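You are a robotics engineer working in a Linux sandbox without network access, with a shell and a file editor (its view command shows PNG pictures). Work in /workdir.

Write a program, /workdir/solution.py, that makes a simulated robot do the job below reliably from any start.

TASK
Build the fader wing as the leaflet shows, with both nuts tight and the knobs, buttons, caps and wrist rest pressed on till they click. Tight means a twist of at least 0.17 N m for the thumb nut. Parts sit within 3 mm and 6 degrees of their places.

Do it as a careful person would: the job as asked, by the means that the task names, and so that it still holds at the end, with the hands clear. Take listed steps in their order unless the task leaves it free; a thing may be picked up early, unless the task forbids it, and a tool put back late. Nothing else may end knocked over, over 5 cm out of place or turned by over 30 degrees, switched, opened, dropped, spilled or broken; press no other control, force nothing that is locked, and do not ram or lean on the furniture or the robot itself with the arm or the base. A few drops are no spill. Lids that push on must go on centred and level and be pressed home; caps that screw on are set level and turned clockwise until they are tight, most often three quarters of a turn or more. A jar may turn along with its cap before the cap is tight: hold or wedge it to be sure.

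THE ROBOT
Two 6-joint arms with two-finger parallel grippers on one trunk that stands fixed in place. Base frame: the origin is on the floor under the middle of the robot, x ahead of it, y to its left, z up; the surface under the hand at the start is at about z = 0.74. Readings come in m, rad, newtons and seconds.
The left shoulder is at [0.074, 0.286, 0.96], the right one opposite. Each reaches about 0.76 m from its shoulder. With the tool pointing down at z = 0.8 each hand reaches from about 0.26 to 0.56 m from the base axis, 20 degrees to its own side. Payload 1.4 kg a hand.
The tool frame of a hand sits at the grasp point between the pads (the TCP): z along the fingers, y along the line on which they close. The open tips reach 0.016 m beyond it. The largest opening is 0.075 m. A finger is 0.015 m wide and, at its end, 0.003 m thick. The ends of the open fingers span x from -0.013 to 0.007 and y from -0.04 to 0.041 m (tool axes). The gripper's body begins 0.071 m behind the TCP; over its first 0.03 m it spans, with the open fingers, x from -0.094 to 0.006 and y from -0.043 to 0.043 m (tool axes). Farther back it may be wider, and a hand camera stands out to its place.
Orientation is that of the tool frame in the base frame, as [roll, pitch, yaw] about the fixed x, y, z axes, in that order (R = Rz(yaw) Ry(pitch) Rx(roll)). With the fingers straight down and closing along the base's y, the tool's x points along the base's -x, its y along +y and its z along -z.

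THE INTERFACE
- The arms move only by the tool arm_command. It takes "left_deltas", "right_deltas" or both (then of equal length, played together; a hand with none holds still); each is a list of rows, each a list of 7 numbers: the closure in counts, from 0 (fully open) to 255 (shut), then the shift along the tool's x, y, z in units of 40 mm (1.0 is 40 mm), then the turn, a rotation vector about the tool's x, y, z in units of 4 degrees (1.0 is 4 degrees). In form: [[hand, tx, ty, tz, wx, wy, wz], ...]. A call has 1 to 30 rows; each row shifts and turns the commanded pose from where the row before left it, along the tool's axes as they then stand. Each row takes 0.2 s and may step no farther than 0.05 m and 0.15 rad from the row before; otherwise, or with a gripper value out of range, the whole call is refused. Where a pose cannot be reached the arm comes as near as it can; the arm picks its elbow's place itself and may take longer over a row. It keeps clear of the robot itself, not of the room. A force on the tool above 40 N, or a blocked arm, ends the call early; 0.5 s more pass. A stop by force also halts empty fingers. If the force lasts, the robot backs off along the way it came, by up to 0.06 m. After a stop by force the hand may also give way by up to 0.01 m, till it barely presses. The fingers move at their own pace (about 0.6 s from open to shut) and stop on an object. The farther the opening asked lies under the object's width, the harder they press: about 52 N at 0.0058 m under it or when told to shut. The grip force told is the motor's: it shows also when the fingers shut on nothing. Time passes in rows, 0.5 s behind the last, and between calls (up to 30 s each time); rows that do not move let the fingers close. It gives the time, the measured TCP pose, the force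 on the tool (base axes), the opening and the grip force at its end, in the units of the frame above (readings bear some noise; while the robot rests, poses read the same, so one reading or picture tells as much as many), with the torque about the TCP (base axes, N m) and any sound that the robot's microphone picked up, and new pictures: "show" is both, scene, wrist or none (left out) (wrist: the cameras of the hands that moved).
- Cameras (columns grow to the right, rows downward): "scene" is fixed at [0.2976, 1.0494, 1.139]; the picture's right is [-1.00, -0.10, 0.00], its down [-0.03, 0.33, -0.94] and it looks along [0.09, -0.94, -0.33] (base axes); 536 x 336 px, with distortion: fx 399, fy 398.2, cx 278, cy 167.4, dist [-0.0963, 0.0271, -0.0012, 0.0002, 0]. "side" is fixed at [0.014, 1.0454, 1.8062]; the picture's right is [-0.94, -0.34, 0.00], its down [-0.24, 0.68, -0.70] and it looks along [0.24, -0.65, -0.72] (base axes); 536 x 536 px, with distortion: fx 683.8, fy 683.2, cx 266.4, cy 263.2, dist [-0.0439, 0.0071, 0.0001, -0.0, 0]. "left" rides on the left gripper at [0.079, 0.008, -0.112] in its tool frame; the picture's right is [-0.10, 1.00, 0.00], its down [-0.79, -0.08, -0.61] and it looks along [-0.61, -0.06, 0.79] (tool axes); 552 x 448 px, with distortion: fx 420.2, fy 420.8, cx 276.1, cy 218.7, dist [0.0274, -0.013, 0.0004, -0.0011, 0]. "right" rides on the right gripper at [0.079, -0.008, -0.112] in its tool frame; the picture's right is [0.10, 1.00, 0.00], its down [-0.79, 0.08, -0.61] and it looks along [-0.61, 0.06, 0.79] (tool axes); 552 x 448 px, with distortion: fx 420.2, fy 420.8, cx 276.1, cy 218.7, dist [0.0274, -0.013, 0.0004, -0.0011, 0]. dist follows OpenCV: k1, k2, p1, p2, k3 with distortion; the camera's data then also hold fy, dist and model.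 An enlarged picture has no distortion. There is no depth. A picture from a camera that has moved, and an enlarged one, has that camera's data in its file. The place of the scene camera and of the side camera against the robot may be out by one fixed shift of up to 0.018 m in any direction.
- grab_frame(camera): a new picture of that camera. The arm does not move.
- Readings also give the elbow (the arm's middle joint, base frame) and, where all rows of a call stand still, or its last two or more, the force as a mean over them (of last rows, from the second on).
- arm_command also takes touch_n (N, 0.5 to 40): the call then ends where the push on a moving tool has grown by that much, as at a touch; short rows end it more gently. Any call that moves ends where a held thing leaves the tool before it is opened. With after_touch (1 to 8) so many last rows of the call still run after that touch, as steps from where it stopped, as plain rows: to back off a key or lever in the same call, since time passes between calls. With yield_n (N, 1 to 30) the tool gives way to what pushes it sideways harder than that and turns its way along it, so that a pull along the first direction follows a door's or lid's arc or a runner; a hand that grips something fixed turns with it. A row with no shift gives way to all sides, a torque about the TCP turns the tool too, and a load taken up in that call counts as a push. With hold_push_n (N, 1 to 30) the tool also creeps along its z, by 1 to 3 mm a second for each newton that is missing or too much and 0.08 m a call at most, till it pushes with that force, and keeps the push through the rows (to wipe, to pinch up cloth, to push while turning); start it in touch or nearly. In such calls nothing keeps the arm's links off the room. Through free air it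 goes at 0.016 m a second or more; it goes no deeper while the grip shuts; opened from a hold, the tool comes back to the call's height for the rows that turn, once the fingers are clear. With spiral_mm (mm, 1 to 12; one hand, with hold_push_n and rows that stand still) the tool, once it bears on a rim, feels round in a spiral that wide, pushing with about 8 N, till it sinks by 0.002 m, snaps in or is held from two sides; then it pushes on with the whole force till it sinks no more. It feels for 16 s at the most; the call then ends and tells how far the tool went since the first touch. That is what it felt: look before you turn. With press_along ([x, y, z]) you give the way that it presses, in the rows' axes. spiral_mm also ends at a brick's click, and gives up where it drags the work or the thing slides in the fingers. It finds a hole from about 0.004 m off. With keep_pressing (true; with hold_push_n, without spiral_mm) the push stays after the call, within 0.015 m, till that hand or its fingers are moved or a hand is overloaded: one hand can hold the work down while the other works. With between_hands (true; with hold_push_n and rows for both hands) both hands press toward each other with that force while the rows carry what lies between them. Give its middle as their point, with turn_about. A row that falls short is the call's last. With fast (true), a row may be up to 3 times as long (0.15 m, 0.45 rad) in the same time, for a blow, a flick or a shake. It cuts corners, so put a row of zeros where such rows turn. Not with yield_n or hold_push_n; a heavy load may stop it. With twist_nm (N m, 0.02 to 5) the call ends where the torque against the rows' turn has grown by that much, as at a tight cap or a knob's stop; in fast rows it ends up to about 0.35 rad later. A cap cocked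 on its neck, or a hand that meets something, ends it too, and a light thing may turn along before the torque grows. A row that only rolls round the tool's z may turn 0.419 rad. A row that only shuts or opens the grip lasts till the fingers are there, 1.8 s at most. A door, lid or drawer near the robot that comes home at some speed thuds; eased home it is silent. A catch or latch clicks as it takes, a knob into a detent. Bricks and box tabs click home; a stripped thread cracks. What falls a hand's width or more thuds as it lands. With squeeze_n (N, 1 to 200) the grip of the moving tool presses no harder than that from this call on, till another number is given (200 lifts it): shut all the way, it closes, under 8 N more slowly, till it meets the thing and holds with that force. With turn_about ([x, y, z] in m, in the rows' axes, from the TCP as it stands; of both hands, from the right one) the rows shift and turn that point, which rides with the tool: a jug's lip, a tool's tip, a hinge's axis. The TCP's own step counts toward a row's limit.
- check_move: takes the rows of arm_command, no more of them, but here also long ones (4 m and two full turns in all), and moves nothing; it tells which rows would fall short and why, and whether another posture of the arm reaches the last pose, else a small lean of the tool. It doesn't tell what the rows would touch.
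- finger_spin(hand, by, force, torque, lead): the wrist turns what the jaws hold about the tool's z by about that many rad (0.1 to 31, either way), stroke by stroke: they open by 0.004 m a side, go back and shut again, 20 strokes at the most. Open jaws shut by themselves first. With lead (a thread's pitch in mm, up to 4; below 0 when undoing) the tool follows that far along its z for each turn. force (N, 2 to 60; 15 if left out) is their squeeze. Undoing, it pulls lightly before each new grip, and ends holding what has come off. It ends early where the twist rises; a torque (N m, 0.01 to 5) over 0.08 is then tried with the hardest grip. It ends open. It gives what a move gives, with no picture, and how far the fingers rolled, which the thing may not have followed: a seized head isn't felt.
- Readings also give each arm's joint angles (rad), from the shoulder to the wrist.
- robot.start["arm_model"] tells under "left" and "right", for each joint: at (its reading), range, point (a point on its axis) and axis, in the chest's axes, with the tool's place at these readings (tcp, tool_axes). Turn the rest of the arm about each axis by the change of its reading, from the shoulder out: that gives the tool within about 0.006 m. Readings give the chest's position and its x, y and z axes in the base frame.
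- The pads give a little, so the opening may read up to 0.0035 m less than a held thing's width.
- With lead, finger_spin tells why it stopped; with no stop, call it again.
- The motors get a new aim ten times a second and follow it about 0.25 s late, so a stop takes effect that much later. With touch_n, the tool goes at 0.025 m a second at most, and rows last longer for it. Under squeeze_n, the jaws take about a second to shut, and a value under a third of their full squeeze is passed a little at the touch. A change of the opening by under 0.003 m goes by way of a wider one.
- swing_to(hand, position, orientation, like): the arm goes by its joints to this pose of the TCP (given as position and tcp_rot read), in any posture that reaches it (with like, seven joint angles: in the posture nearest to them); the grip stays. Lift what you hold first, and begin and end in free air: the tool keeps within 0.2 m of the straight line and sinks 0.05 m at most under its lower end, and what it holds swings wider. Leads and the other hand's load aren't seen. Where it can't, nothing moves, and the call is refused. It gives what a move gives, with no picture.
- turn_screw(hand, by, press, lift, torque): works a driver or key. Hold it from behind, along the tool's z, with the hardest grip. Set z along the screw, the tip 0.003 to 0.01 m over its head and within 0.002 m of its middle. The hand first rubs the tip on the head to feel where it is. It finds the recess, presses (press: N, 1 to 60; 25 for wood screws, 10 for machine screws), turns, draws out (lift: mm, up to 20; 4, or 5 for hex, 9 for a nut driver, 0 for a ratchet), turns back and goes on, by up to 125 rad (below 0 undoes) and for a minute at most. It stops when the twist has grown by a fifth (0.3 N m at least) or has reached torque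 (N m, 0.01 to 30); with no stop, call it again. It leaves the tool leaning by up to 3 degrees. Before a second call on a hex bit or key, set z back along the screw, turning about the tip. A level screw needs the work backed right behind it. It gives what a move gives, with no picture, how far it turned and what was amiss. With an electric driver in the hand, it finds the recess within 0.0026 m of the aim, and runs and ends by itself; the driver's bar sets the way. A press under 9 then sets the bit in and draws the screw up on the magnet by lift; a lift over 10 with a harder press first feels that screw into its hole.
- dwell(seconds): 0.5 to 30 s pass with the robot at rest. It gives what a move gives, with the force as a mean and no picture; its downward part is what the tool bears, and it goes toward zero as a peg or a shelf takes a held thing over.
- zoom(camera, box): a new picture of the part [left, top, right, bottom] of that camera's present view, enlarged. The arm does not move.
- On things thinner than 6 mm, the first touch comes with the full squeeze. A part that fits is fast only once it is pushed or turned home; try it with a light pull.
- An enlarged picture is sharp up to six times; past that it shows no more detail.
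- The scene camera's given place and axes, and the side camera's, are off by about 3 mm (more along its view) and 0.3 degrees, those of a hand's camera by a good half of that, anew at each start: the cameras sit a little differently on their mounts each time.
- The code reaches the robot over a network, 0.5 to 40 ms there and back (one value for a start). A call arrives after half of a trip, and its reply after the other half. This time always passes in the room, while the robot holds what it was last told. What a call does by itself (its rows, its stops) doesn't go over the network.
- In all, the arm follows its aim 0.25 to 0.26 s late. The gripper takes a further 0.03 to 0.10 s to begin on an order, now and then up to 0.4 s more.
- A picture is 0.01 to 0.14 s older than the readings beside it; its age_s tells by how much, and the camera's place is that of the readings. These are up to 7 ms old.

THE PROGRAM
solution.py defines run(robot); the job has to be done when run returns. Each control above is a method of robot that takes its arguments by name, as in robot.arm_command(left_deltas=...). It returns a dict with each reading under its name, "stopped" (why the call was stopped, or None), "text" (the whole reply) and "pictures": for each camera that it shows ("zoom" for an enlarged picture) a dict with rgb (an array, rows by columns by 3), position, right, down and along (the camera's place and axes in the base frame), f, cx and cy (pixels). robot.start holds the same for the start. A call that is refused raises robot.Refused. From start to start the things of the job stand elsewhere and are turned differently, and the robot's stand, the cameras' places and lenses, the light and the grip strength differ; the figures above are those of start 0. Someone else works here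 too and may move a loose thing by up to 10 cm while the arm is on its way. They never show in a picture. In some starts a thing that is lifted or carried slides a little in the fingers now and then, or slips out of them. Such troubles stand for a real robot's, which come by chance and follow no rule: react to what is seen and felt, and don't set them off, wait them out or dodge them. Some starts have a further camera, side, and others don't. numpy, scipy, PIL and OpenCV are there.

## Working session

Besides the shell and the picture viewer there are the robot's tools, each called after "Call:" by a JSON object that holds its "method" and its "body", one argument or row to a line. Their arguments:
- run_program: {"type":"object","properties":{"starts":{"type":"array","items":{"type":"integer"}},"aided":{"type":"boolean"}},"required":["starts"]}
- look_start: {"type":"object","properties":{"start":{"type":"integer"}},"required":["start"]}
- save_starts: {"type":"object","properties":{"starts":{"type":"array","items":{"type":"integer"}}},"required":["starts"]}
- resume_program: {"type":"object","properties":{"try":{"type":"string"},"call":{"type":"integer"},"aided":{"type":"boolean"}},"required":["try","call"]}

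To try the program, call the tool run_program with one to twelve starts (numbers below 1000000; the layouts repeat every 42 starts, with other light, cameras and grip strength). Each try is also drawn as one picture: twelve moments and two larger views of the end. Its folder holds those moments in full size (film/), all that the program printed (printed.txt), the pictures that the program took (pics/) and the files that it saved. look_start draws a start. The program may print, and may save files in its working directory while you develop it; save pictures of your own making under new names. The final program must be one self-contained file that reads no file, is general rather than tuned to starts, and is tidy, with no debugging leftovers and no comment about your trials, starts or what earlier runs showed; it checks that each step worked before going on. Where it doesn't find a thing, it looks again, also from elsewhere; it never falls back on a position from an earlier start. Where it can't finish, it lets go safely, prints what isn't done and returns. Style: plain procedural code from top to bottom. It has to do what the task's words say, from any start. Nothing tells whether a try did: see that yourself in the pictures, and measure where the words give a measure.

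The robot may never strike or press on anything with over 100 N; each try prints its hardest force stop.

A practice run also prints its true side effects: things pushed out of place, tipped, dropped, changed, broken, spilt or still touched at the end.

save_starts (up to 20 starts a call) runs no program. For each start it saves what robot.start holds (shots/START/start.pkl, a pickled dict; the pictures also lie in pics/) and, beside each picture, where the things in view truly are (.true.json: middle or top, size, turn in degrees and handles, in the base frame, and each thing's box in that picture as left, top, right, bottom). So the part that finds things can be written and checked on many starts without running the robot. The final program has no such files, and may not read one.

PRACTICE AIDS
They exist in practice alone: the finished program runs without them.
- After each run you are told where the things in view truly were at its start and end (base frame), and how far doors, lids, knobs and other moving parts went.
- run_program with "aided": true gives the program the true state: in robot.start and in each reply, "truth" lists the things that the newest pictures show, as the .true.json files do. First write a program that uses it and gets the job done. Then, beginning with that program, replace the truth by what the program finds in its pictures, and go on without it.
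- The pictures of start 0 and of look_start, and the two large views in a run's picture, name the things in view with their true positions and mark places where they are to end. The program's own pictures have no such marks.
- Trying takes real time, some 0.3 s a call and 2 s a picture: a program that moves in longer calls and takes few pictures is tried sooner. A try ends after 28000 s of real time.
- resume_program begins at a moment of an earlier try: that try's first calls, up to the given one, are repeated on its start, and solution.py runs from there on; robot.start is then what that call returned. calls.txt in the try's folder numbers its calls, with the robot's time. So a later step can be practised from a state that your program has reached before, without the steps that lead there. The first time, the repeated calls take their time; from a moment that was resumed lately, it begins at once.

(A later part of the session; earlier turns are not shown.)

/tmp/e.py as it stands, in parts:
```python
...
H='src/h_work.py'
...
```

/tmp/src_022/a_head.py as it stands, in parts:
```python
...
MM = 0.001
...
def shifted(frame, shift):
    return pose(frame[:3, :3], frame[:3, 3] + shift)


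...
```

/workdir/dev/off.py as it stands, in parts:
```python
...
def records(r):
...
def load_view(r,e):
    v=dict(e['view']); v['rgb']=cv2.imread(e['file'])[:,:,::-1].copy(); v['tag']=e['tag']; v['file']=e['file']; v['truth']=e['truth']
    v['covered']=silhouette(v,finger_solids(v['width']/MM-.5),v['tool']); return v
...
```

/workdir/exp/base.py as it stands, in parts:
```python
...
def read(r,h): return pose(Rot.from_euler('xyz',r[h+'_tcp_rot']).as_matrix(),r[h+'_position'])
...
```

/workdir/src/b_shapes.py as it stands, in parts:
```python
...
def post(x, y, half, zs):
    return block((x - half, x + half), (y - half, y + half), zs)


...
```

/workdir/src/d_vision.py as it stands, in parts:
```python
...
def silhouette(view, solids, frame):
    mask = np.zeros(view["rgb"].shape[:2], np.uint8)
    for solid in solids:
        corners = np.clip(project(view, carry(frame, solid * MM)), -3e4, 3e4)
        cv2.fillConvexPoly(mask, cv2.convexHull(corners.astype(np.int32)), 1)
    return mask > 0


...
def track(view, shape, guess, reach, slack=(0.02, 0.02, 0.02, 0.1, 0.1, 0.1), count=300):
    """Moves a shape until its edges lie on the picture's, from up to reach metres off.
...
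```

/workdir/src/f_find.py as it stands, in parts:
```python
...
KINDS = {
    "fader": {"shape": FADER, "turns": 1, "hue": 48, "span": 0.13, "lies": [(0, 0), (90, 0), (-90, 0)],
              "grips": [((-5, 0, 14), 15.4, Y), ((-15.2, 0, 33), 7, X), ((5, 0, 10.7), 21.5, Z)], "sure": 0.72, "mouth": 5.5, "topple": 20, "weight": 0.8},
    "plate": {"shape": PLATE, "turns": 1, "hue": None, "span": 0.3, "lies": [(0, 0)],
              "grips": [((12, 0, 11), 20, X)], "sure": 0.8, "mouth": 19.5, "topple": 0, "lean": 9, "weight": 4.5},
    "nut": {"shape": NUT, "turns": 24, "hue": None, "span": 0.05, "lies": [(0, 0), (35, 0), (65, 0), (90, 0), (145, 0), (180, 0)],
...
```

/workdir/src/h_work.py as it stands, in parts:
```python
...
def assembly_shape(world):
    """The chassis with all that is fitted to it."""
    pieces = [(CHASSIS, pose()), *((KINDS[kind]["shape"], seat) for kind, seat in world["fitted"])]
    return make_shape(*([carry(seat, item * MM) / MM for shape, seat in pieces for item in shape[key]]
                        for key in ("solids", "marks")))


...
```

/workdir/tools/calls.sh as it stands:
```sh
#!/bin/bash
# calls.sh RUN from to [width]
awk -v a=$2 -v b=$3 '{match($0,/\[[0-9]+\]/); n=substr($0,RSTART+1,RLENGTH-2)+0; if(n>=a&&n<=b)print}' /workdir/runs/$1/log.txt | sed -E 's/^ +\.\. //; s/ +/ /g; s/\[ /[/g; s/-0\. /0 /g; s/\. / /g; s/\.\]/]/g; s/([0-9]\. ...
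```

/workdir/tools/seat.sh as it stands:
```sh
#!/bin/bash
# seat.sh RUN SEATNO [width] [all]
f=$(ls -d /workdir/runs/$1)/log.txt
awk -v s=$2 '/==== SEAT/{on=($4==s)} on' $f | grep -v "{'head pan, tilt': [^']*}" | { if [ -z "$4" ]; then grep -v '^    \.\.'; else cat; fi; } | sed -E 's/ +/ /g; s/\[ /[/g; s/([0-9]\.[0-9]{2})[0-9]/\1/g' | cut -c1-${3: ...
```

```bash
cd /workdir && cat > /tmp/t3.py <<'E'
import re,glob,sys
for d in sorted(glob.glob('/workdir/runs/%s_start*'%sys.argv[1])):
    if d.endswith('58'): continue
    k=''; rows=[]
    for l in open(d+'/log.txt'):
        if '==== SEAT' in l: k=l.split()[4]
        if k!='fader': continue
        m=re.search(r'\] +(dipped \d|wiggled|heel in|drawn back|inspect [.\d]+) \[([^\]]*)\]',l)
        if m:
            v=[float(x) for x in m[2].split()]; s='%4.1f %4.1f %3.0f'%(v[0],v[2],v[4])
            if m[1]=='heel in': rows.append([])
            if m[1]=='wiggled' and len(rows[-1])>3: rows[-1].pop()
            rows[-1].append(s)
    for r in rows: print(d[-2:],' | '.join(r))
E
python3 /tmp/t3.py 025
```

```text
t0 -0.8  3.4 -40 | -2.1  6.0 -64 | -0.5  2.8  -1 |  0.0  1.6  -1 | -0.2  0.2   2
t0  4.4  3.3 -64 | -1.2  5.5 -71 | -1.0  0.8  -2 |  0.5 -0.5  -5 | -0.1 -0.2  -1
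t0  1.4  2.9 -52 | -0.8  5.4 -71 | -0.4  0.7  -2 |  0.8 -0.3  -5 | -0.2  0.4  -5
t0  0.8  2.5 -51 | -1.1  5.9 -71 | -0.8  0.9  -5 |  0.4 -0.8  -6 | -0.2  0.2  -5
t1 -1.1  3.6 -50 | -2.3  5.0 -65 | -1.1  3.2  -2 | -0.6  1.4  -1 | -0.3  0.3  -3
t1  1.5  4.4 -54 | -3.6  4.5 -62 | -2.6  2.2   1 | -1.4  1.7   4 |  0.0  0.4  -1
t1  3.3  4.7 -65 | -0.9  5.2 -68 | -4.8  4.8  13 | -3.6  3.8  13
t1  3.4  3.7 -64 | -0.9  4.0 -74 | -1.6  4.5   7 |  1.2 -1.2  -0 |  0.2  0.5  -1
t1  4.9  4.8 -65 | -0.9  4.2 -65 | -1.4 -0.2  -4 |  0.5 -0.9  -5 | -0.3  0.3  -6
13  1.6  4.6 -59 | -0.7  5.2 -69 | -0.5  2.2   1 |  1.3 -0.4  -3 | -0.3  0.6   1
13  0.0  3.5 -46 | -1.0  6.2 -69 |  0.2  5.2  -2 |  1.5  0.1   0 | -0.0  0.0  -3
13  4.9  3.9 -68 |  0.1  4.6 -76 | -1.4  4.7   2 |  1.7 -0.8  -5 | -0.2  0.6  -6
15  1.1 14.0 -56 |  0.8 13.3 -66 |  0.3 13.6  -3 |  1.5 13.7  -6
15  5.4  4.5 -69 | -0.7  5.8 -72 | -0.2  4.3   0 |  1.3 -1.1  -3 | -0.0  0.5  -1
15 -0.3  3.9 -50 | -1.9  6.6 -68 | -0.3  3.7   0 |  0.5  0.7   2 | -0.2  0.5  -3
15  0.8  1.5 -56 | -0.3  4.6 -69 | -0.3  0.9  -6 |  1.1 -2.2 -10 | -0.0  0.4  -6
15  1.5  2.4 -56 |  0.1  4.3 -76 | -1.0 -0.3  -8 |  1.1 -1.9  -6 | -0.2  0.5  -2
t3  0.6  3.7 -51 | -1.0  5.5 -67 |  0.0  2.9  -5 |  1.2  0.4  -4 | -0.1  0.5  -2
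t3 -0.5  2.6 -47 | -2.0  5.4 -66 | -0.3  2.5  -0 |  0.3  0.3  -2 |  0.0  0.5  -2
t3  0.7  2.4 -52 | -0.2  4.6 -72 | -0.7  4.3   1 |  0.8 -1.2  -1 | -0.2  0.6  -6
t3  4.0  2.3 -66 | -0.3  4.3 -71 | -0.7  3.9  -1 |  0.9 -1.5  -3 | -0.0  0.7  -4
44  2.4  4.3 -56 | -0.4  5.5 -75 | -2.3  2.6   2 | -0.7  1.9   3 |  0.1  0.9   0
44  0.7  9.5 -49 | -1.3  6.7 -66 | -1.2  1.6  -1 |  0.2  0.2  -4 | -0.3  0.1  -6
44  3.5  3.9 -66 | -0.8  6.8 -71 | -4.4  7.5  15 | -4.0  6.1  15
44  4.4  2.8 -63 |  0.2  5.5 -73 | -1.5  1.6  -1 | -0.4 -0.2  -3 | -0.2  0.5  -5
44  4.7  5.9 -69 | -1.1  5.8 -70 | -1.7  1.7  -2 | -0.4  0.1  -4 | -0.1  0.2  -2
50  0.5  3.6 -51 | -1.0  6.2 -72 |  0.7  5.0 -10 |  1.8  0.7  -3 | -0.2  0.7  -5
50 -0.1  3.1 -45 | -0.9  5.3 -69 | -1.0  1.4  -2 |  0.1  0.7  -4 | -0.3  0.2  -6
50  0.2  2.7 -49 | -1.1  5.1 -73 | -1.4  1.5  -1 |  0.2  0.0  -3 | -0.3  0.5  -6
50 -0.1  2.7 -47 | -0.9  5.0 -68 | -1.0  0.9  -5 |  0.5  0.3  -4 | -0.1 -0.1  -0
59  1.8  3.7 -54 | -1.4  5.2 -68 | -0.9  3.1   1 |  0.5  0.5  -2 | -0.2  0.4  -6
59  1.6  3.9 -57 | -1.0  4.6 -71 | -1.0  2.2  -1 |  0.2  0.5  -4 | -0.2  0.4  -1
59 -0.6  2.2 -45 | -1.9  5.5 -72 | -0.7  3.8  -0 |  0.1  1.0   3 | -0.1  0.0  -3
59  1.4  2.3 -59 | -0.3  4.7 -75 | -1.0  4.0  -2 |  1.3 -1.3  -7 | -0.1  0.6  -3
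60  4.7  4.9 -66 | -0.2  5.4 -76 | -0.7  1.4  -4 |  1.2 -1.1  -6 | -0.1  0.5  -0
60  2.8  3.1 -55 |  0.1  4.9 -74 |  0.1  0.9  -4 |  2.1 -0.9  -4 | -0.1  0.6  -4
60  3.9  5.1 -63 | -0.4  5.1 -69 | -0.4  1.2  -6 |  0.9 -1.1  -6 | -0.2  0.4  -7
60  0.6  7.3 -45 | -3.4  7.9 -61 | -4.5  6.2   9 | -2.6  4.7   6
60  3.6  5.9 -65 | -0.5  6.1 -73 | -0.9  5.3  -4 |  1.3 -1.1  -8 | -0.1  0.2  -7
t7 -1.6  4.0 -39 | -2.9  5.9 -62 | -1.3  2.3   4 | -0.6  2.4   3
t7 -1.2  4.0 -37 | -2.7  6.1 -60 | -1.0  2.7   2 | -0.3  2.5   1
t7 -1.1  3.8 -41 | -2.4  7.0 -71 | -0.6  3.6  -0 |  0.3  1.8  -0 | -0.2  0.4  -3
t7 -1.5  3.8 -38 | -2.6  5.5 -61 | -1.2  2.2   2 | -0.3  2.1   2 | -0.2  0.3  -3
t7  0.3  5.5 -52 | -0.8  6.5 -72 |  0.6  5.9  -4 |  2.1 -0.1  -4 | -0.2  0.2  -1
t7  4.8  5.6 -67 | -0.9  5.6 -74 | -1.3  5.9   4 |  1.1 -0.2   1 |  0.1  0.6  -2
t9  2.5  3.9 -57 | -0.8  5.1 -65 |  0.6  2.2   0 |  1.5 -0.1   0 | -0.1  0.5  -3
t9  1.6  9.0 -57 |  0.5  9.9 -79 | -3.4  6.2  12 | -2.6  6.0  13
t9 -0.1  2.6 -50 | -0.7  5.7 -73 |  0.3  3.3  -5 |  0.8 -0.2  -2 | -0.2  0.3  -4
t9  0.1  2.6 -52 | -0.9  5.8 -72 |  0.1  3.2  -4 |  1.2 -0.1  -2 |  0.0 -0.2  -4
t9  4.5  3.6 -68 | -0.7  5.6 -71 | -3.7  6.2  10 |  1.3 -1.2  -2 | -0.1  0.8  -4
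```

```bash
cd /workdir && tools/seat.sh 025_start44 10 130 | grep -v "survey\|sag" | head -24; echo; tools/seat.sh 025_start59 11 130 | grep -v "survey\|sag" | head -20; echo; tools/seat.sh 025_start44 4 110 | grep -v "survey\|sag\|locate\|grip\|MOVE" | head -34
```

```text
[1360] ==== SEAT 10 button t 2454.70 cpu 176.13 wall 3346.23 MB 192
[1404] fit button 1.05 1.00 [220.4 37.7 746.7] tilt 0
[1404] MOVE button right board_goals 2.30 [220.4 37.7 740.1] z [-0.1 -0. -1. ]
[1407] locate button 0.00 [11.9 3.3 -0.3 0.2 0.2 -268.7] tilt 0 1
[1408] locate button 0.00 [20.8 36.5 13.1 -3053.8 -737. -0.4] tilt 179 1
[1415] fit button 0.87 1.00 [219. 38. 746.7] tilt 0
[1415] MOVE button right board_goals 3.79 [219. 38. 740.1] z [-0.1 -0. -1. ]
[1422] locate button 0.00 [1.4 1.1 -0.1 -0.1 -0. 4.2] tilt 0 1
[1423] locate button 0.00 [18. 35.4 0. -0.1 -0. -258.5] tilt 0 1
[1430] fit button 1.05 1.00 [217.5 38.4 746.7] tilt 0
[1430] MOVE button left board_goals 1.63 [217.5 38.4 740.1] z [-0.2 0.3 -0.9]
[1431] !! arm_command {'left hand out of reach, approached as far as the arm can': "row 17 (row 17: the arm would meet the robot's
[1433] MOVE button left board_goals 1.93 [217.5 38.4 740.1] z [-0.1 0. -1. ]
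[1436] locate button 0.00 [13.4 3. 0. -0. -0.1 -274.5] tilt 0 1
[1437] locate button 0.00 [39. 19. 10. 131.1 -294.1 -304.5] tilt 18 1
[1441] fit button 0.92 1.00 [219.2 38. 746.7] tilt 0
[1441] MOVE button left board_goals 1.96 [219.2 38. 740.1] z [-0.1 0.1 -1. ]
[1442] !! arm_command {'left hand out of reach, approached as far as the arm can': "row 16 (row 16: the arm would meet the robot's
[1444] MOVE button left board_goals 2.00 [219.2 38. 740.1] z [-0.1 -0.1 -1. ]
[1447] locate button 0.00 [17.1 -2.3 -0. -0.1 -0. -273.9] tilt 0 1
[1448] locate button 0.00 [17.6 4.1 1.1 62.3 174.6 -271.8] tilt 10 1
[1452] fit button 1.05 1.00 [218.2 37.9 746.7] tilt 0
[1452] MOVE button right board_goals 2.04 [218.2 37.9 740.1] z [-0.1 0. -1. ]
[1458] locate button 0.00 [13.5 14. -0. -0.1 -0.1 -272.8] tilt 0 1

[935] ==== SEAT 11 red knob t 1793.80 cpu 125.73 wall 2451.20 MB 181
[935] MOVE red knob left seat_goals 2.65 [183.8 238.7 740.1] z [-0.2 0. -1. ]
[938] locate red knob 0.00 [-43.4 6.4 134.9 -0.3 -0.2 3063.1] tilt 0 1
[939] locate red knob 0.00 [-48.6 3. 135. 0.3 0.2 -3067.9] tilt 0 1
[943] fit red knob 0.89 1.00 [183.6 239.3 749.6] tilt 0
[943] MOVE red knob left seat_goals 2.80 [183.6 239.3 740.1] z [-0.2 -0.1 -1. ]
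[946] locate red knob 0.00 [-9.9 -14.6 -0. 0.2 0.1 -2250.5] tilt 0 1
[947] locate red knob 0.00 [-46. -16.6 134.8 0.2 0.2 -2305.9] tilt 0 1
[951] fit red knob 0.87 1.00 [182.8 238.8 749.6] tilt 0
[951] MOVE red knob left seat_goals 2.78 [182.8 238.8 740.1] z [-0.2 0.1 -1. ]
[954] locate red knob 0.00 [-41. 15.3 134.9 0.4 0.1 -2740.6] tilt 0 1
[955] locate red knob 0.00 [-47.6 13.2 135. -0.4 0. 3102.2] tilt 0 1
[959] fit red knob 0.85 1.00 [184.2 239.7 749.6] tilt 0
[959] MOVE red knob left seat_goals 3.43 [184.2 239.7 740.1] z [-0.2 0.1 -1. ]
[962] locate red knob 0.00 [-35.2 25.5 135.7 -172.1 -11.3 -2833.3] tilt 6 1
[963] locate red knob 0.00 [-40.3 25.8 134.9 -0.3 -0. 3120.3] tilt 0 1
[967] fit red knob 0.85 1.00 [183.3 239.2 749.6] tilt 0
[967] MOVE red knob left seat_goals 4.15 [183.3 239.2 740.1] z [-0.2 0. -1. ]
[970] locate red knob 0.00 [-42.6 3.3 135.1 0.3 0.2 -1945.1] tilt 0 1
[971] locate red knob 0.00 [-48. -1. 135. 0.4 0.2 -2328.5] tilt 0 1

[601] ==== SEAT 4 plate t 1031.40 cpu 117.43 wall 1359.39 MB 180
[604] chassis 0.82 [-0.4 2.1 0. -1. -0.6 4.5]
[616] held 0.93 [0.4 -0.1 0.1 -2. -0.8 2. ] width 19.90
[619] dipped 0 [1.1 -1.1 19.5 1.8 5. -3.9]
[620] wiggled [1.9 -0.4 17.8 1.4 -1.1 -2.2] 
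[621] wiggled [1.4 -1.8 17.4 -2.6 -0.8 -4.6] 
[622] wiggled [0.9 -2.2 17.3 -4.2 -0.8 -9.3] 
[623] !! arm_command {'the left tool went since the first touch': [-0.007, -0.005, 0.005]}
[624] felt [-0.2 -2.1 0.2 -4.7 -35.8 -4.6] 
[625] wiggled [0.8 -2.8 -1. -2.6 -3.5 -5.9] 
[631] chassis 0.97 [-0.2 -1.2 -0.2 -0.1 -0. 0.1]
[631] inspect 0.92 [-0.1 -0.1 0.7 18.6 0.9 1.3]
[631] off [0.2 0.5 2.8] True
[634] chassis again 0.27 [-71.6 -10.4 -11.6 -66.7 -16.4 1.7]
[638] chassis 0.27 [0.5 -0.4 -0.1 0.3 0.2 -0. ]
[639] chassis 0.33 [0.6 0.3 0.7 8.3 -2.8 0.9]
[642] chassis 0.96 [1. 0. -0.3 0.2 -0.1 -0. ]
[642] on chassis 0.92 [-0. -0.7 0.4 -17.1 1.9 -3.6]
[651] held 0.93 [2.1 -0.4 0. 9.9 0.9 -2.1] width 19.60
[667] dipped 0 [-0.6 2.4 17.8 7.3 20.1 2.6]
[668] wiggled [0.3 1.7 14.1 1.1 10.3 -1.1] 
[670] wiggled [-0.3 0.6 3.2 1.4 5.4 -2.3] 
[671] wiggled [0.1 1.3 0.3 1.3 7.1 -1.4] 
[677] chassis 0.97 [-0.7 0.5 -0.3 0.2 -0.1 0.2]
[677] inspect 0.90 [0.2 -0.4 1.5 8.4 2.9 -4.5]
[677] off [0.7 0.9 2.7] True
[680] chassis again 0.28 [-1.7 4.4 -8.7 -76.4 27.2 19.6]
[683] chassis 0.25 [0.4 -0.7 -0.1 0.3 0.5 1.9]
[684] chassis 0.26 [10.7 -17.8 13.3 -53.5 -36.5 -2.4]
[687] chassis 0.95 [0.6 -0.3 -0.1 0.1 -0.2 -0.6]
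[687] on chassis 0.92 [-0.1 -0.6 -0.5 -6. -0. 1.4]
[696] held 0.91 [2. -0.2 0.2 2.1 3.3 -0.6] width 19.60
[710] dipped 0 [-0.1 1. 17.8 17.4 17.5 0.4]
[711] wiggled [-0.4 0.4 12.4 8.7 11.3 -4.1] 
```

```bash
cd /workdir && python3 dev/show.py 4 0.7 025_44:1403,1408,1436,631 025_59:938,939,942 025_44:677; tools/seat.sh 025_start44 10 100 | grep -v "survey\|sag" | tail -4; tools/calls.sh 025_start44 1431 1431 400 | head -1; for s in 44 13 9 15 58 0 1; do echo $s $(tools/seat.sh 025_start$s 4 110 | grep "inspect" | cut -d' ' -f3-); done
```

```text
[1466] fit button 0.90 1.00 [218.7 38. 746.7] tilt 0
[1466] MOVE button right board_goals 2.48 [218.7 38. 740.1] z [-0.1 -0.1 -1. ]
[1470] !! arm_command {'right hand out of reach, approached as far as the arm can': "row 30 (row 30:
[1472] FAILED button
[1431] !! arm_command {'left hand out of reach, approached as far as the arm can': "row 17 (row 17: the arm would meet the robot's body; short by 0.00 m and 0.0 rad)"}
44 0.92 [-0.1 -0.1 0.7 18.6 0.9 1.3] 0.90 [0.2 -0.4 1.5 8.4 2.9 -4.5] 0.89 [-0.1 -0.4 2.1 12.3 4.8 -2.7] 0.88 [-0.1 -0.4 1.9 9.4 2.2 -3.1] 0.91 [-0.5 0. 2. -7.9 -1.5 -2.3] 0.89 [-0.1 -0.4 2.3 15. 4. -1.4] 0.93 [-0.7 0.1 1.3 6.5 -0.6 -5.6]
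13 0.89 [0.4 0.1 1.2 13.3 3.5 -1.6] 0.92 [-0.7 -0.1 2.1 9.8 -0.4 -0.4] 0.94 [-0.3 -0.4 2.1 9. 0.8 -1.5] 0.86 [-0.8 0.1 1.9 9.7 -2.1 -0.6] 0.93 [-0.2 -0.4 1.8 7. 1.3 -0.7]
9 0.95 [0.5 0.2 1.8 -9.9 5.4 0.2] 0.92 [-0.2 0.3 0.8 -17.1 3.5 0.1] 0.93 [-0.3 0.1 1. 3.5 3.8 -0.7]
15 0.91 [-0.3 0. 1.5 14.3 1. -1.1] 0.88 [0.1 -0.1 1.7 5.6 3.2 3.2]
58 0.95 [0.1 -0.4 1.7 9.2 4.9 -3.1] 0.93 [-0.7 0.2 1.3 6.9 -0.8 -0. ]
0 0.91 [-0.3 0.3 1.1 -5.5 3. 1.2]
1 0.94 [0.4 -0.1 0.9 -3.5 3.9 -2.4]
```

View /workdir/view/a.png

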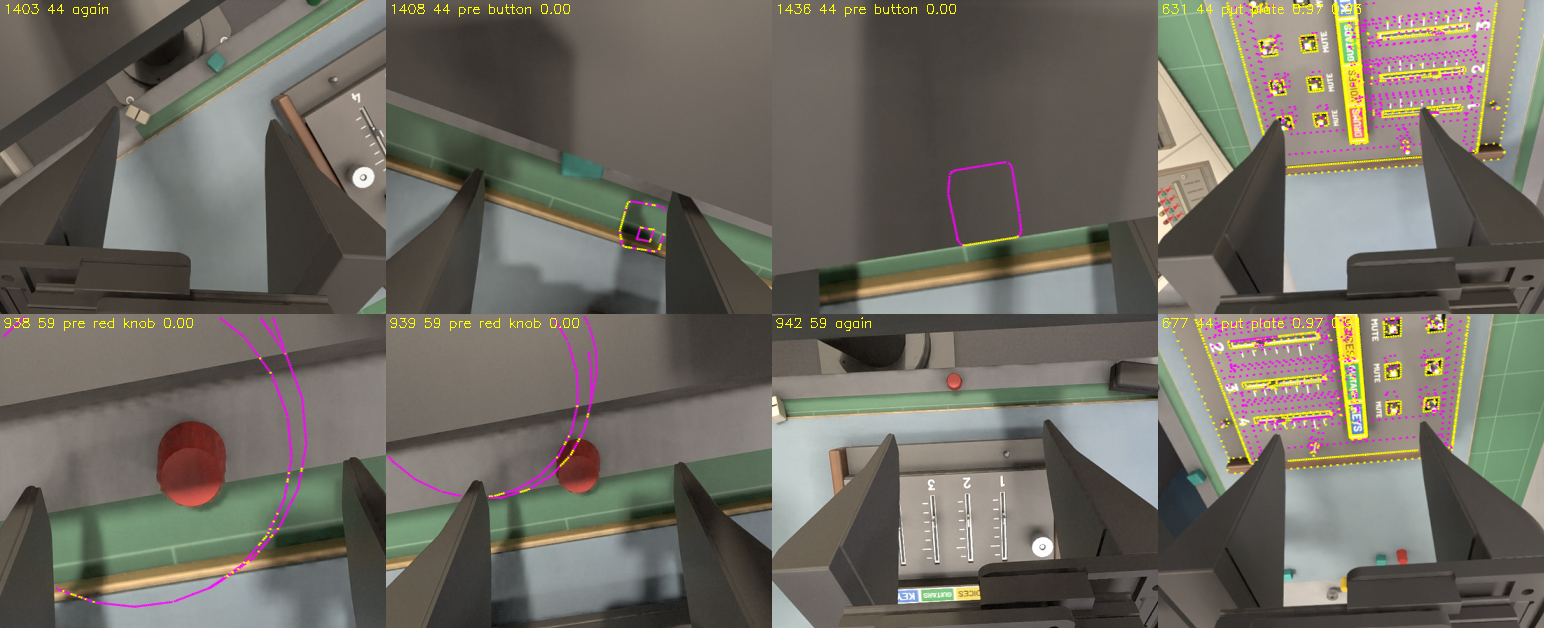

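```bash
cd /workdir && cat > /tmp/t2.py <<'E'
exec(open('/workdir/dev/off.py').read())
ims=[]
for run in sorted(glob.glob('/workdir/runs/02[35]_start*')):
    R=records(run); V={e['view']['n']:e for e in R if e['kind']=='view'}; last=-9
    for e in R:
        if e['kind']=='fit' and e['tag'].startswith('pre') and e['name'] in KINDS:
            c=V[e['view']]['view']['camera'][:3,3]
            if c[0]<.185 and e['view']>last+1: print(run[-11:],e['view'],V[e['view']]['view']['side'][0],(c*1000).astype(int),'%.2f'%e['score'],end=' | ')
            last=e['view']
E
python3 /tmp/t2.py; python3 - <<'E'
import cv2,glob,numpy as np
a=cv2.imread('/workdir/start0/pics/000_side.png'); b=cv2.imread('/workdir/start0/pics/000_scene.png')
b=cv2.resize(b,None,fx=536/336,fy=536/336)
cv2.imwrite('/workdir/view/a.png',np.hstack([a,b[:536]]))
E
```

```text
023_start12 1541 r [168  -1 923] 1.05 | 023_start17 559 r [ 180 -121  937] 0.87 | 023_start17 1249 l [171   2 933] 1.01 | 023_start17 1341 l [130 242 926] 0.85 | 023_start17 1410 l [176 -40 936] 0.88 | 023_start17 1629 l [132  64 924] 0.92 | 023_start17 1677 l [179 430 930] 0.85 | 023_start18 969 l [180 -92 930] 1.05 | /023_start2 1028 l [158  25 919] 0.00 | /023_start2 1037 l [155  26 918] 0.00 | /023_start2 1046 l [157  25 919] 0.00 | /023_start8 817 l [153 152 917] 1.05 | /023_start8 884 r [ 148 -199  914] 0.99 | /023_start8 913 r [ 151 -201  914] 0.93 | /025_start0 809 l [151 157 916] 0.00 | /025_start0 855 l [164 162 922] 1.04 | /025_start0 998 l [ 165 -209  925] 0.91 | /025_start0 1110 l [168  92 918] 0.91 | /025_start0 1201 l [ 169 -104  923] 1.15 | 025_start13 1574 l [179 -11 911] 1.05 | 025_start13 1835 l [184 273 911] 0.89 | 025_start15 681 l [157 -68 925] 0.99 | 025_start15 830 r [159 112 933] 0.73 | 025_start15 1002 l [ 173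 -223  924] 0.99 | 025_start15 1297 l [143 187 915] 0.89 | 025_start15 1432 r [159  61 929] 1.16 | 025_start15 1490 r [168   3 930] 1.08 | /025_start3 1269 l [183 214 908] 0.92 | 025_start44 1205 l [153  29 914] 0.00 | 025_start44 1281 l [151  30 913] 0.00 | 025_start44 1292 r [155   8 916] 0.00 | 025_start44 1303 l [153  29 914] 0.00 | 025_start44 1310 r [ 174 -161  915] 1.03 | 025_start44 1407 r [162  11 915] 0.00 | 025_start44 1422 r [160  10 917] 0.00 | 025_start44 1436 l [152  51 916] 0.00 | 025_start44 1447 l [160   6 915] 0.00 | 025_start44 1458 r [151  34 917] 0.00 | 025_start44 1601 l [167 163 922] 0.89 | 025_start44 1631 l [ 164 -112  918] 0.80 | 025_start44 1662 l [176 -79 922] 1.09 | 025_start50 697 l [152 151 917] 1.05 | 025_start50 986 l [150 -32 917] 0.85 | 025_start50 1059 r [ 169 -292  915] 0.82 | 025_start59 423 l [151 -69 923] 0.82 | 025_start59 426 l [ 160 -120  935] 0.86 | 025_start59 796 l [163  -1 932] 1.05 | 025_start59 938 l [132 249 924] 0.00 | 025_start59 946 l [131 228 924] 0.00 | 025_start59 954 l [134 260 925] 0.00 | 025_start59 962 l [145 273 926] 0.00 | 025_start59 970 l [132 246 925] 0.00 | 025_start59 982 l [133 218 925] 0.00 | 025_start59 1182 l [115 238 922] 0.00 | 025_start59 1321 l [158 -38 931] 0.86 | 025_start59 1529 r [147  45 932] 1.08 | 025_start59 1580 l [149 453 930] 0.93 | 025_start60 825 l [ 164 -104  923] 1.05 | 025_start60 974 r [ 156 -191  919] 0.62 | 025_start60 1213 l [165 191 919] 1.15 | 025_start60 1244 l [ 158 -119  928] 1.13 | /025_start9 981 l [184  51 914] 1.05 | /025_start9 1245 l [ 180 -201  915] 1.04 | 
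```

View /workdir/view/a.png

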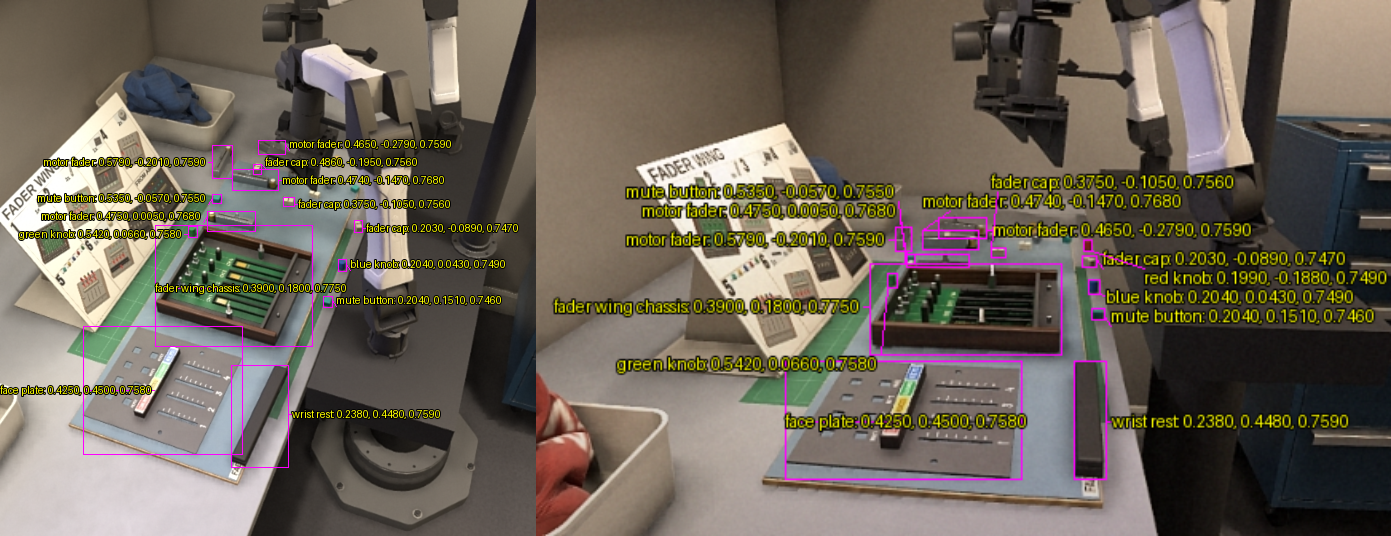

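```bash
cd /workdir && cat > tools/stops.py <<'E'
import re,glob,sys,collections
C=collections.defaultdict(list)
for d in sorted(glob.glob('/workdir/runs/%s_start*'%sys.argv[1])):
    k='setup';prev=''
    for l in open(d+'/log.txt'):
        if '==== SEAT' in l: k=l.split()[4]
        if '!!' in l:
            w=[t for t in('passed its limit','blocked','meet the robot','out of reach','thud','left the tool','crack') if t in l]
            if w: C[w[0],k[:3],prev].append(d.split('start')[1]+':'+l.split(']')[0][1:])
        elif not l.startswith('  '): prev=' '.join(re.sub(r'[\d.\-\[\]]','',l).split()[:2])
for k in sorted(C): print(k,' '.join(C[k]))
E
python3 tools/stops.py 025; tools/seat.sh 025_start9 6 110 | grep -v "survey\|sag\|locate\|chassis\|twist\|stroke" | head -32
```

```text
('left the tool', 'fad', 'grip opening') 1:432
('meet the robot', 'but', 'MOVE button') 44:1211 44:1214 44:1431 44:1442 44:1470 50:692
('meet the robot', 'cap', 'MOVE cap') 15:1329 15:1360
('meet the robot', 'fad', 'MOVE fader') 60:380
('meet the robot', 'fad', 'sag') 60:387 60:397
('meet the robot', 'nut', 'MOVE nut') 15:821
('out of reach', 'set', 'fingers') 7:65
('passed its limit', 'blu', 'pressed snap') 0:1130 59:1378 7:1456
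('passed its limit', 'but', 'pressed') 9:1287
('passed its limit', 'but', 'pressed snap') 1:949 1:1019 13:1567 13:1664 44:1274 60:918
('passed its limit', 'cap', 'pressed') 13:2133 13:2272 13:2413 13:2492
('passed its limit', 'cap', 'pressed snap') 50:1261
('passed its limit', 'gre', 'pressed snap') 3:1521 59:1345 60:1151 7:1426
('passed its limit', 'red', 'pressed snap') 60:1057
('passed its limit', 'yel', 'pressed snap') 7:1360
[783] ==== SEAT 6 nut t 1390.10 cpu 115.34 wall 2018.27 MB 182
[783] MOVE nut right board_goals 0.23 [483.1 -154.6 749.1] z [0.2 0. -1. ]
[795] grip 2.20 opening 40.10 width 20.30 22.00
[797] held 0.82 [-0.6 -0.2 -0.3 1.1 -0.1 -1.1] width 20.30
[797] aside 0.18 [306.6 24.5 749.1] tilt 0
[800] held 0.84 [0. -0. -0.1 2. -2.7 1.3] width 20.30
[803] MOVE nut left seat_goals 0.00 [306.6 24.5 749.1] z [-0. -0. -1.]
[817] grip 0.96 opening 40.10 width 20.50 22.00
[822] held 0.81 [-1.4 0.3 -0.2 -0.4 -1.7 -0. ] width 20.50
[822] stem 0.25 [0.1 -0. 0. ]
[835] dipped 0 [-0.1 0.3 6.8 -0.3 24.3 3.6]
[836] wiggled [-0.3 -0.1 7. -3.9 13.3 7.2] 
[837] wiggled [-0.3 -0. 7. -2.2 12.3 -0.3] 
[838] wiggled [-0.1 0.1 7.1 -1.4 11.7 -5.8] 
[838] felt [-0.1 0.1 7.1 -1.4 11.7 -5.8] 
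[841] held 0.82 [0.1 0. -0.2 0.9 0.5 0.6] width 20.50
[841] stem 0.39 [0.1 0.1 0. ]
[855] dipped 1 [-1. 0.1 7. -7.3 17.7 -5.9]
[856] wiggled [-1.1 -0.7 7.4 -3.4 13.9 2.8] 
[857] wiggled [-1.1 -0.7 7.5 -3.9 13.1 0.3] 
[858] wiggled [-0.3 0.2 7.1 -1.8 10.6 -4.8] 
[858] felt [-0.3 0.2 7.1 -1.8 10.6 -4.8] 
[861] held 0.83 [0. 0. -0.1 -0.2 -1.6 2.1] width 20.50
[861] stem 0.33 [0.2 0.1 0. ]
[875] dipped 2 [-0.4 0.5 6.8 0. 21.3 3. ]
[876] wiggled [2.1 -0. -0.8 -8.1 2.6 5.5] 
[877] wiggled [1.6 -0.5 -2.9 -6.1 -0.5 6.3] 
[909] !! arm_command {'stopped': 'stopped in row 4 (left hand): the torque grew by the amount asked; the comma
[978] inspect 0.82 [-0. 0. -0.3 -2.6 3.3 1. ]
[978] off [0.1 0. 0.3] True
```

```bash
cd /workdir && cat > tools/bias.py <<'E'
exec(open('/workdir/dev/off.py').read())
import re
for d in sorted(glob.glob('/workdir/runs/%s_start*'%sys.argv[1])):
    V={e['view']['n']:e['view'] for e in records(d) if e['kind']=='view'}
    k='';out=[];last=None;stem=''
    for l in open(d+'/log.txt'):
        if '==== SEAT' in l: k=l.split()[4]
        if 'fingers' in l and not out: out.append(l.split('] ',1)[1].split('[')[0][8:]+'['+' '.join(l.split('[')[2].split()[:3])+']')
        if k in('fader','plate','wrist',''): continue
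        if ']   stem' in l: n=int(l.split(']')[0][1:]); R=V[n]['tool'][:3,:3]; stem=float(l.split()[2])
        m=re.search(r'\] +(wiggled|pressed 6) \[([^\]]*)\]',l)
        if m: last=np.array([float(x) for x in m[2].split()])
        if ' off ' in l and 'True' in l:
            t=(last[:3]*[1,1,0])@R; out.append('%s%s%.1f,%.1f'%(k[0],'|' if abs(R[0,0])>.7 else '-',t[0],t[1]))
    print(d[-2:],' '.join(out))
E
python3 tools/bias.py 025
```

```text
t0 0.690 [-0.2 -0.8 0.2] n|0.0,-0.6 n|-1.0,-0.7 b|-0.3,1.1 b--0.7,-0.8 b|-0.3,0.4 b--0.4,-1.1 r--1.5,-0.0 y--0.8,-1.3 g|0.6,0.3 b-0.4,-1.1 c|-0.2,-1.3 c|-0.9,0.2 c--1.4,-0.6 c|-0.3,-0.9
t1 0.683 [-1.1 -0.1 0.1] n|-0.9,0.4 n|-1.2,-1.6 b--2.6,-1.7 b|-2.0,0.2 b--1.3,0.9 b--1.0,0.7 r|0.2,0.8 y|0.2,1.5 g|0.1,-1.2 b|0.8,-0.2 c|-0.5,-2.1 c|-0.5,-1.8 c|-0.2,-0.5 c|-0.8,-1.8
13 0.667 [-0.1 0.1 -1.2] n|-0.9,1.2 n|-1.2,-0.8 b--0.9,0.1 b--1.3,0.0 b--1.2,0.1 b--0.2,0.3 r-0.0,0.4 y|-1.1,-0.2 g--1.2,0.4 b|-1.0,0.5 c|-1.1,0.7 c|-0.7,0.8 c|-0.8,-0.5
15 0.676 [0.4 -0.5 -1.2] n|-1.1,0.1 n|-1.3,1.2 b|-2.1,1.4 b--1.5,0.5 b|-1.3,0.7 b|-0.7,-1.9 r|-0.7,0.4 y|-0.1,-1.2 g|0.2,1.8 b|-1.1,-0.1 c|-0.7,1.5 c|-0.9,0.8 c|-0.8,0.1 c|-1.3,1.1
t3 0.686 [-1. -0. -1.2] n|-0.7,-0.3 n|-1.5,0.2 b--2.2,-0.8 b|-1.7,0.3 b|-1.1,0.4 b--1.6,-1.1 r--2.1,-0.9 y|-0.3,1.6 g--2.1,-0.3 b|0.6,0.1 c|-0.8,-1.0 c|-0.1,0.2 c--1.4,-0.6 c|-0.1,0.4
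44 0.676 [0.9 -0.8 0.] n|-0.8,-0.9 n|0.0,-0.4 b|-1.0,0.3 b|-0.8,1.2 b-1.9,-0.2 r-0.4,-0.5 y--1.4,-1.1 g-1.6,-0.7 b-1.6,-0.8 c|-1.8,0.6 c|-0.1,0.2 c|0.3,-1.1 c|-0.2,1.2
50 0.708 [-1. 0.1 -1.1] n|0.2,0.5 n|-1.0,0.5 b--0.1,-0.5 b|-0.9,0.5 b|-0.8,-1.3 b--1.3,-1.2 r|-1.5,1.5 y--0.8,0.9 g--1.3,-1.3 b--0.5,-1.3 c|-0.4,-0.4 c|1.3,-0.1 c|-1.3,1.2 c|0.0,0.7
58 0.674 [0.2 0.6 -1.1] n|-0.3,1.0 n--2.1,0.6
59 0.680 [-1.8 -0.5 0.6] n|0.3,0.5 n|-1.6,-0.9 b|-1.6,-1.2 b--1.0,-0.6 b|-1.1,0.4 b|-1.0,-0.4 y|-0.6,-1.6 g--1.4,-0.8 b|-0.2,-0.3 c-0.2,-1.1 c|-0.8,-1.5 c|-1.1,-2.0 c|-1.6,-0.0
60 0.679 [-0.1 -0.5 -0.3] n|-0.1,0.2 n|-1.3,0.5 b--1.9,-0.8 b|0.3,1.7 b|-1.5,0.6 b|-2.0,1.3 r-1.2,-0.2 y|0.8,1.1 g--1.3,-0.5 b--0.5,0.1 c|-0.9,0.8 c|-1.5,-0.7 c|-0.6,-0.9 c|-0.9,-1.8
t7 0.680 [-0.8 -0.9 -1.7] n|-1.2,0.2 n|-0.4,0.6 b--2.5,-0.2 b--1.2,0.4 b--2.1,0.6 b--3.2,0.2 r-0.2,-2.0 y|0.1,2.3 g|0.3,0.4 b|1.2,0.6 c|-1.0,-0.8 c|-1.0,0.8 c|-0.9,-0.5 c|-0.4,0.0
t9 0.690 [-0.3 0.9 -1.1] n|-0.7,0.4 n|-1.6,0.4 b--0.3,1.4 b|-0.9,-0.8
```

```bash
cd /workdir && grep -n "^STEMS" -A3 src/*.py | cut -c1-220; cat > /tmp/t2.py <<'E'
exec(open('/workdir/dev/off.py').read())
ZS=[-.4,0,.4,.8,1.2,1.6]
for run in sys.argv[1:]:
    run='025_start'+run; R=records('/workdir/runs/'+run); V={e['view']['n']:e for e in R if e['kind']=='view'}
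    E=[e for e in R if e['kind']=='fit' and e['name']=='assembly' and e['tag'] in('hover button','hover red knob','hover green knob','hover nut','put nut')][:10]
    S=[];H=[];D=[]
    for e in E:
        v=load_view(run,V[e['view']]); s=[];h=[];dd=[]
        v['covered']|=silhouette(v,[post(0,0,13,(-5,25))],v['tool'])
        for dz in ZS:
            w=dict(fitted=[(k,shifted(p,Z*dz*MM*(k in('plate','nut')))) for k,p in e['fitted']])
            f,sc=track(v,assembly_shape(w),e['pose'],.002,(.004,.004,.004,.003,.003,.01),2500); s.append(sc); h.append((f-e['pose'])[2,3]*1000); dd.append((f-e['pose'])[:3,3]@v['tool'][:3,0]*1000)
        S.append(s);H.append(h);D.append(dd)
    print(run,(np.mean(S,0)*1000).astype(int),np.mean(H,0),np.mean(D,0))
E
(python3 /tmp/t2.py 0 1 9 > /tmp/o1 & python3 /tmp/t2.py 7 44 50 > /tmp/o2; wait); cat /tmp/o1 /tmp/o2
```

```text
src/b_shapes.py:133:STEMS = {"nut": make_shape([lathe([(2.9, 0), (2.9, 15.7), (1.5, 17)])]),
src/b_shapes.py-134-         "button": make_shape([post(0, 0, 2.4, (-0.1, 6.5))]),
src/b_shapes.py-135-         "knob": make_shape([lathe([(2.9, -1), (2.9, 10.3), (1.5, 11.8)])]),
src/b_shapes.py-136-         "cap": make_shape([block((-3.5, 3.5), (-1, 1), (1, 11))])}
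025_start0 [813 856 879 877 870 830] [ 0.4  0.1 -0.2 -0.5 -0.8 -1. ] [-0.   0.   0.1  0.1  0.2  0.2]
025_start1 [853 875 863 866 841 812] [ 0.3  0.1 -0.2 -0.5 -0.8 -1.1] [-0.1  0.   0.1  0.1  0.2  0.2]
025_start9 [807 825 845 844 854 839] [ 0.4  0.1 -0.2 -0.5 -0.7 -1. ] [-0.  -0.   0.   0.1  0.1  0.1]
025_start7 [836 857 858 834 815 818] [ 0.4  0.1 -0.2 -0.5 -0.9 -1.4] [-0.   0.   0.1  0.1  0.1  0.1]
025_start44 [801 823 832 828 816 806] [ 0.5  0.1 -0.3 -0.6 -1.  -1.3] [0.  0.  0.  0.  0.  0.1]
025_start50 [802 819 839 850 835 822] [ 0.5  0.1 -0.3 -0.6 -1.  -1.1] [0.  0.  0.  0.  0.  0.1]
```

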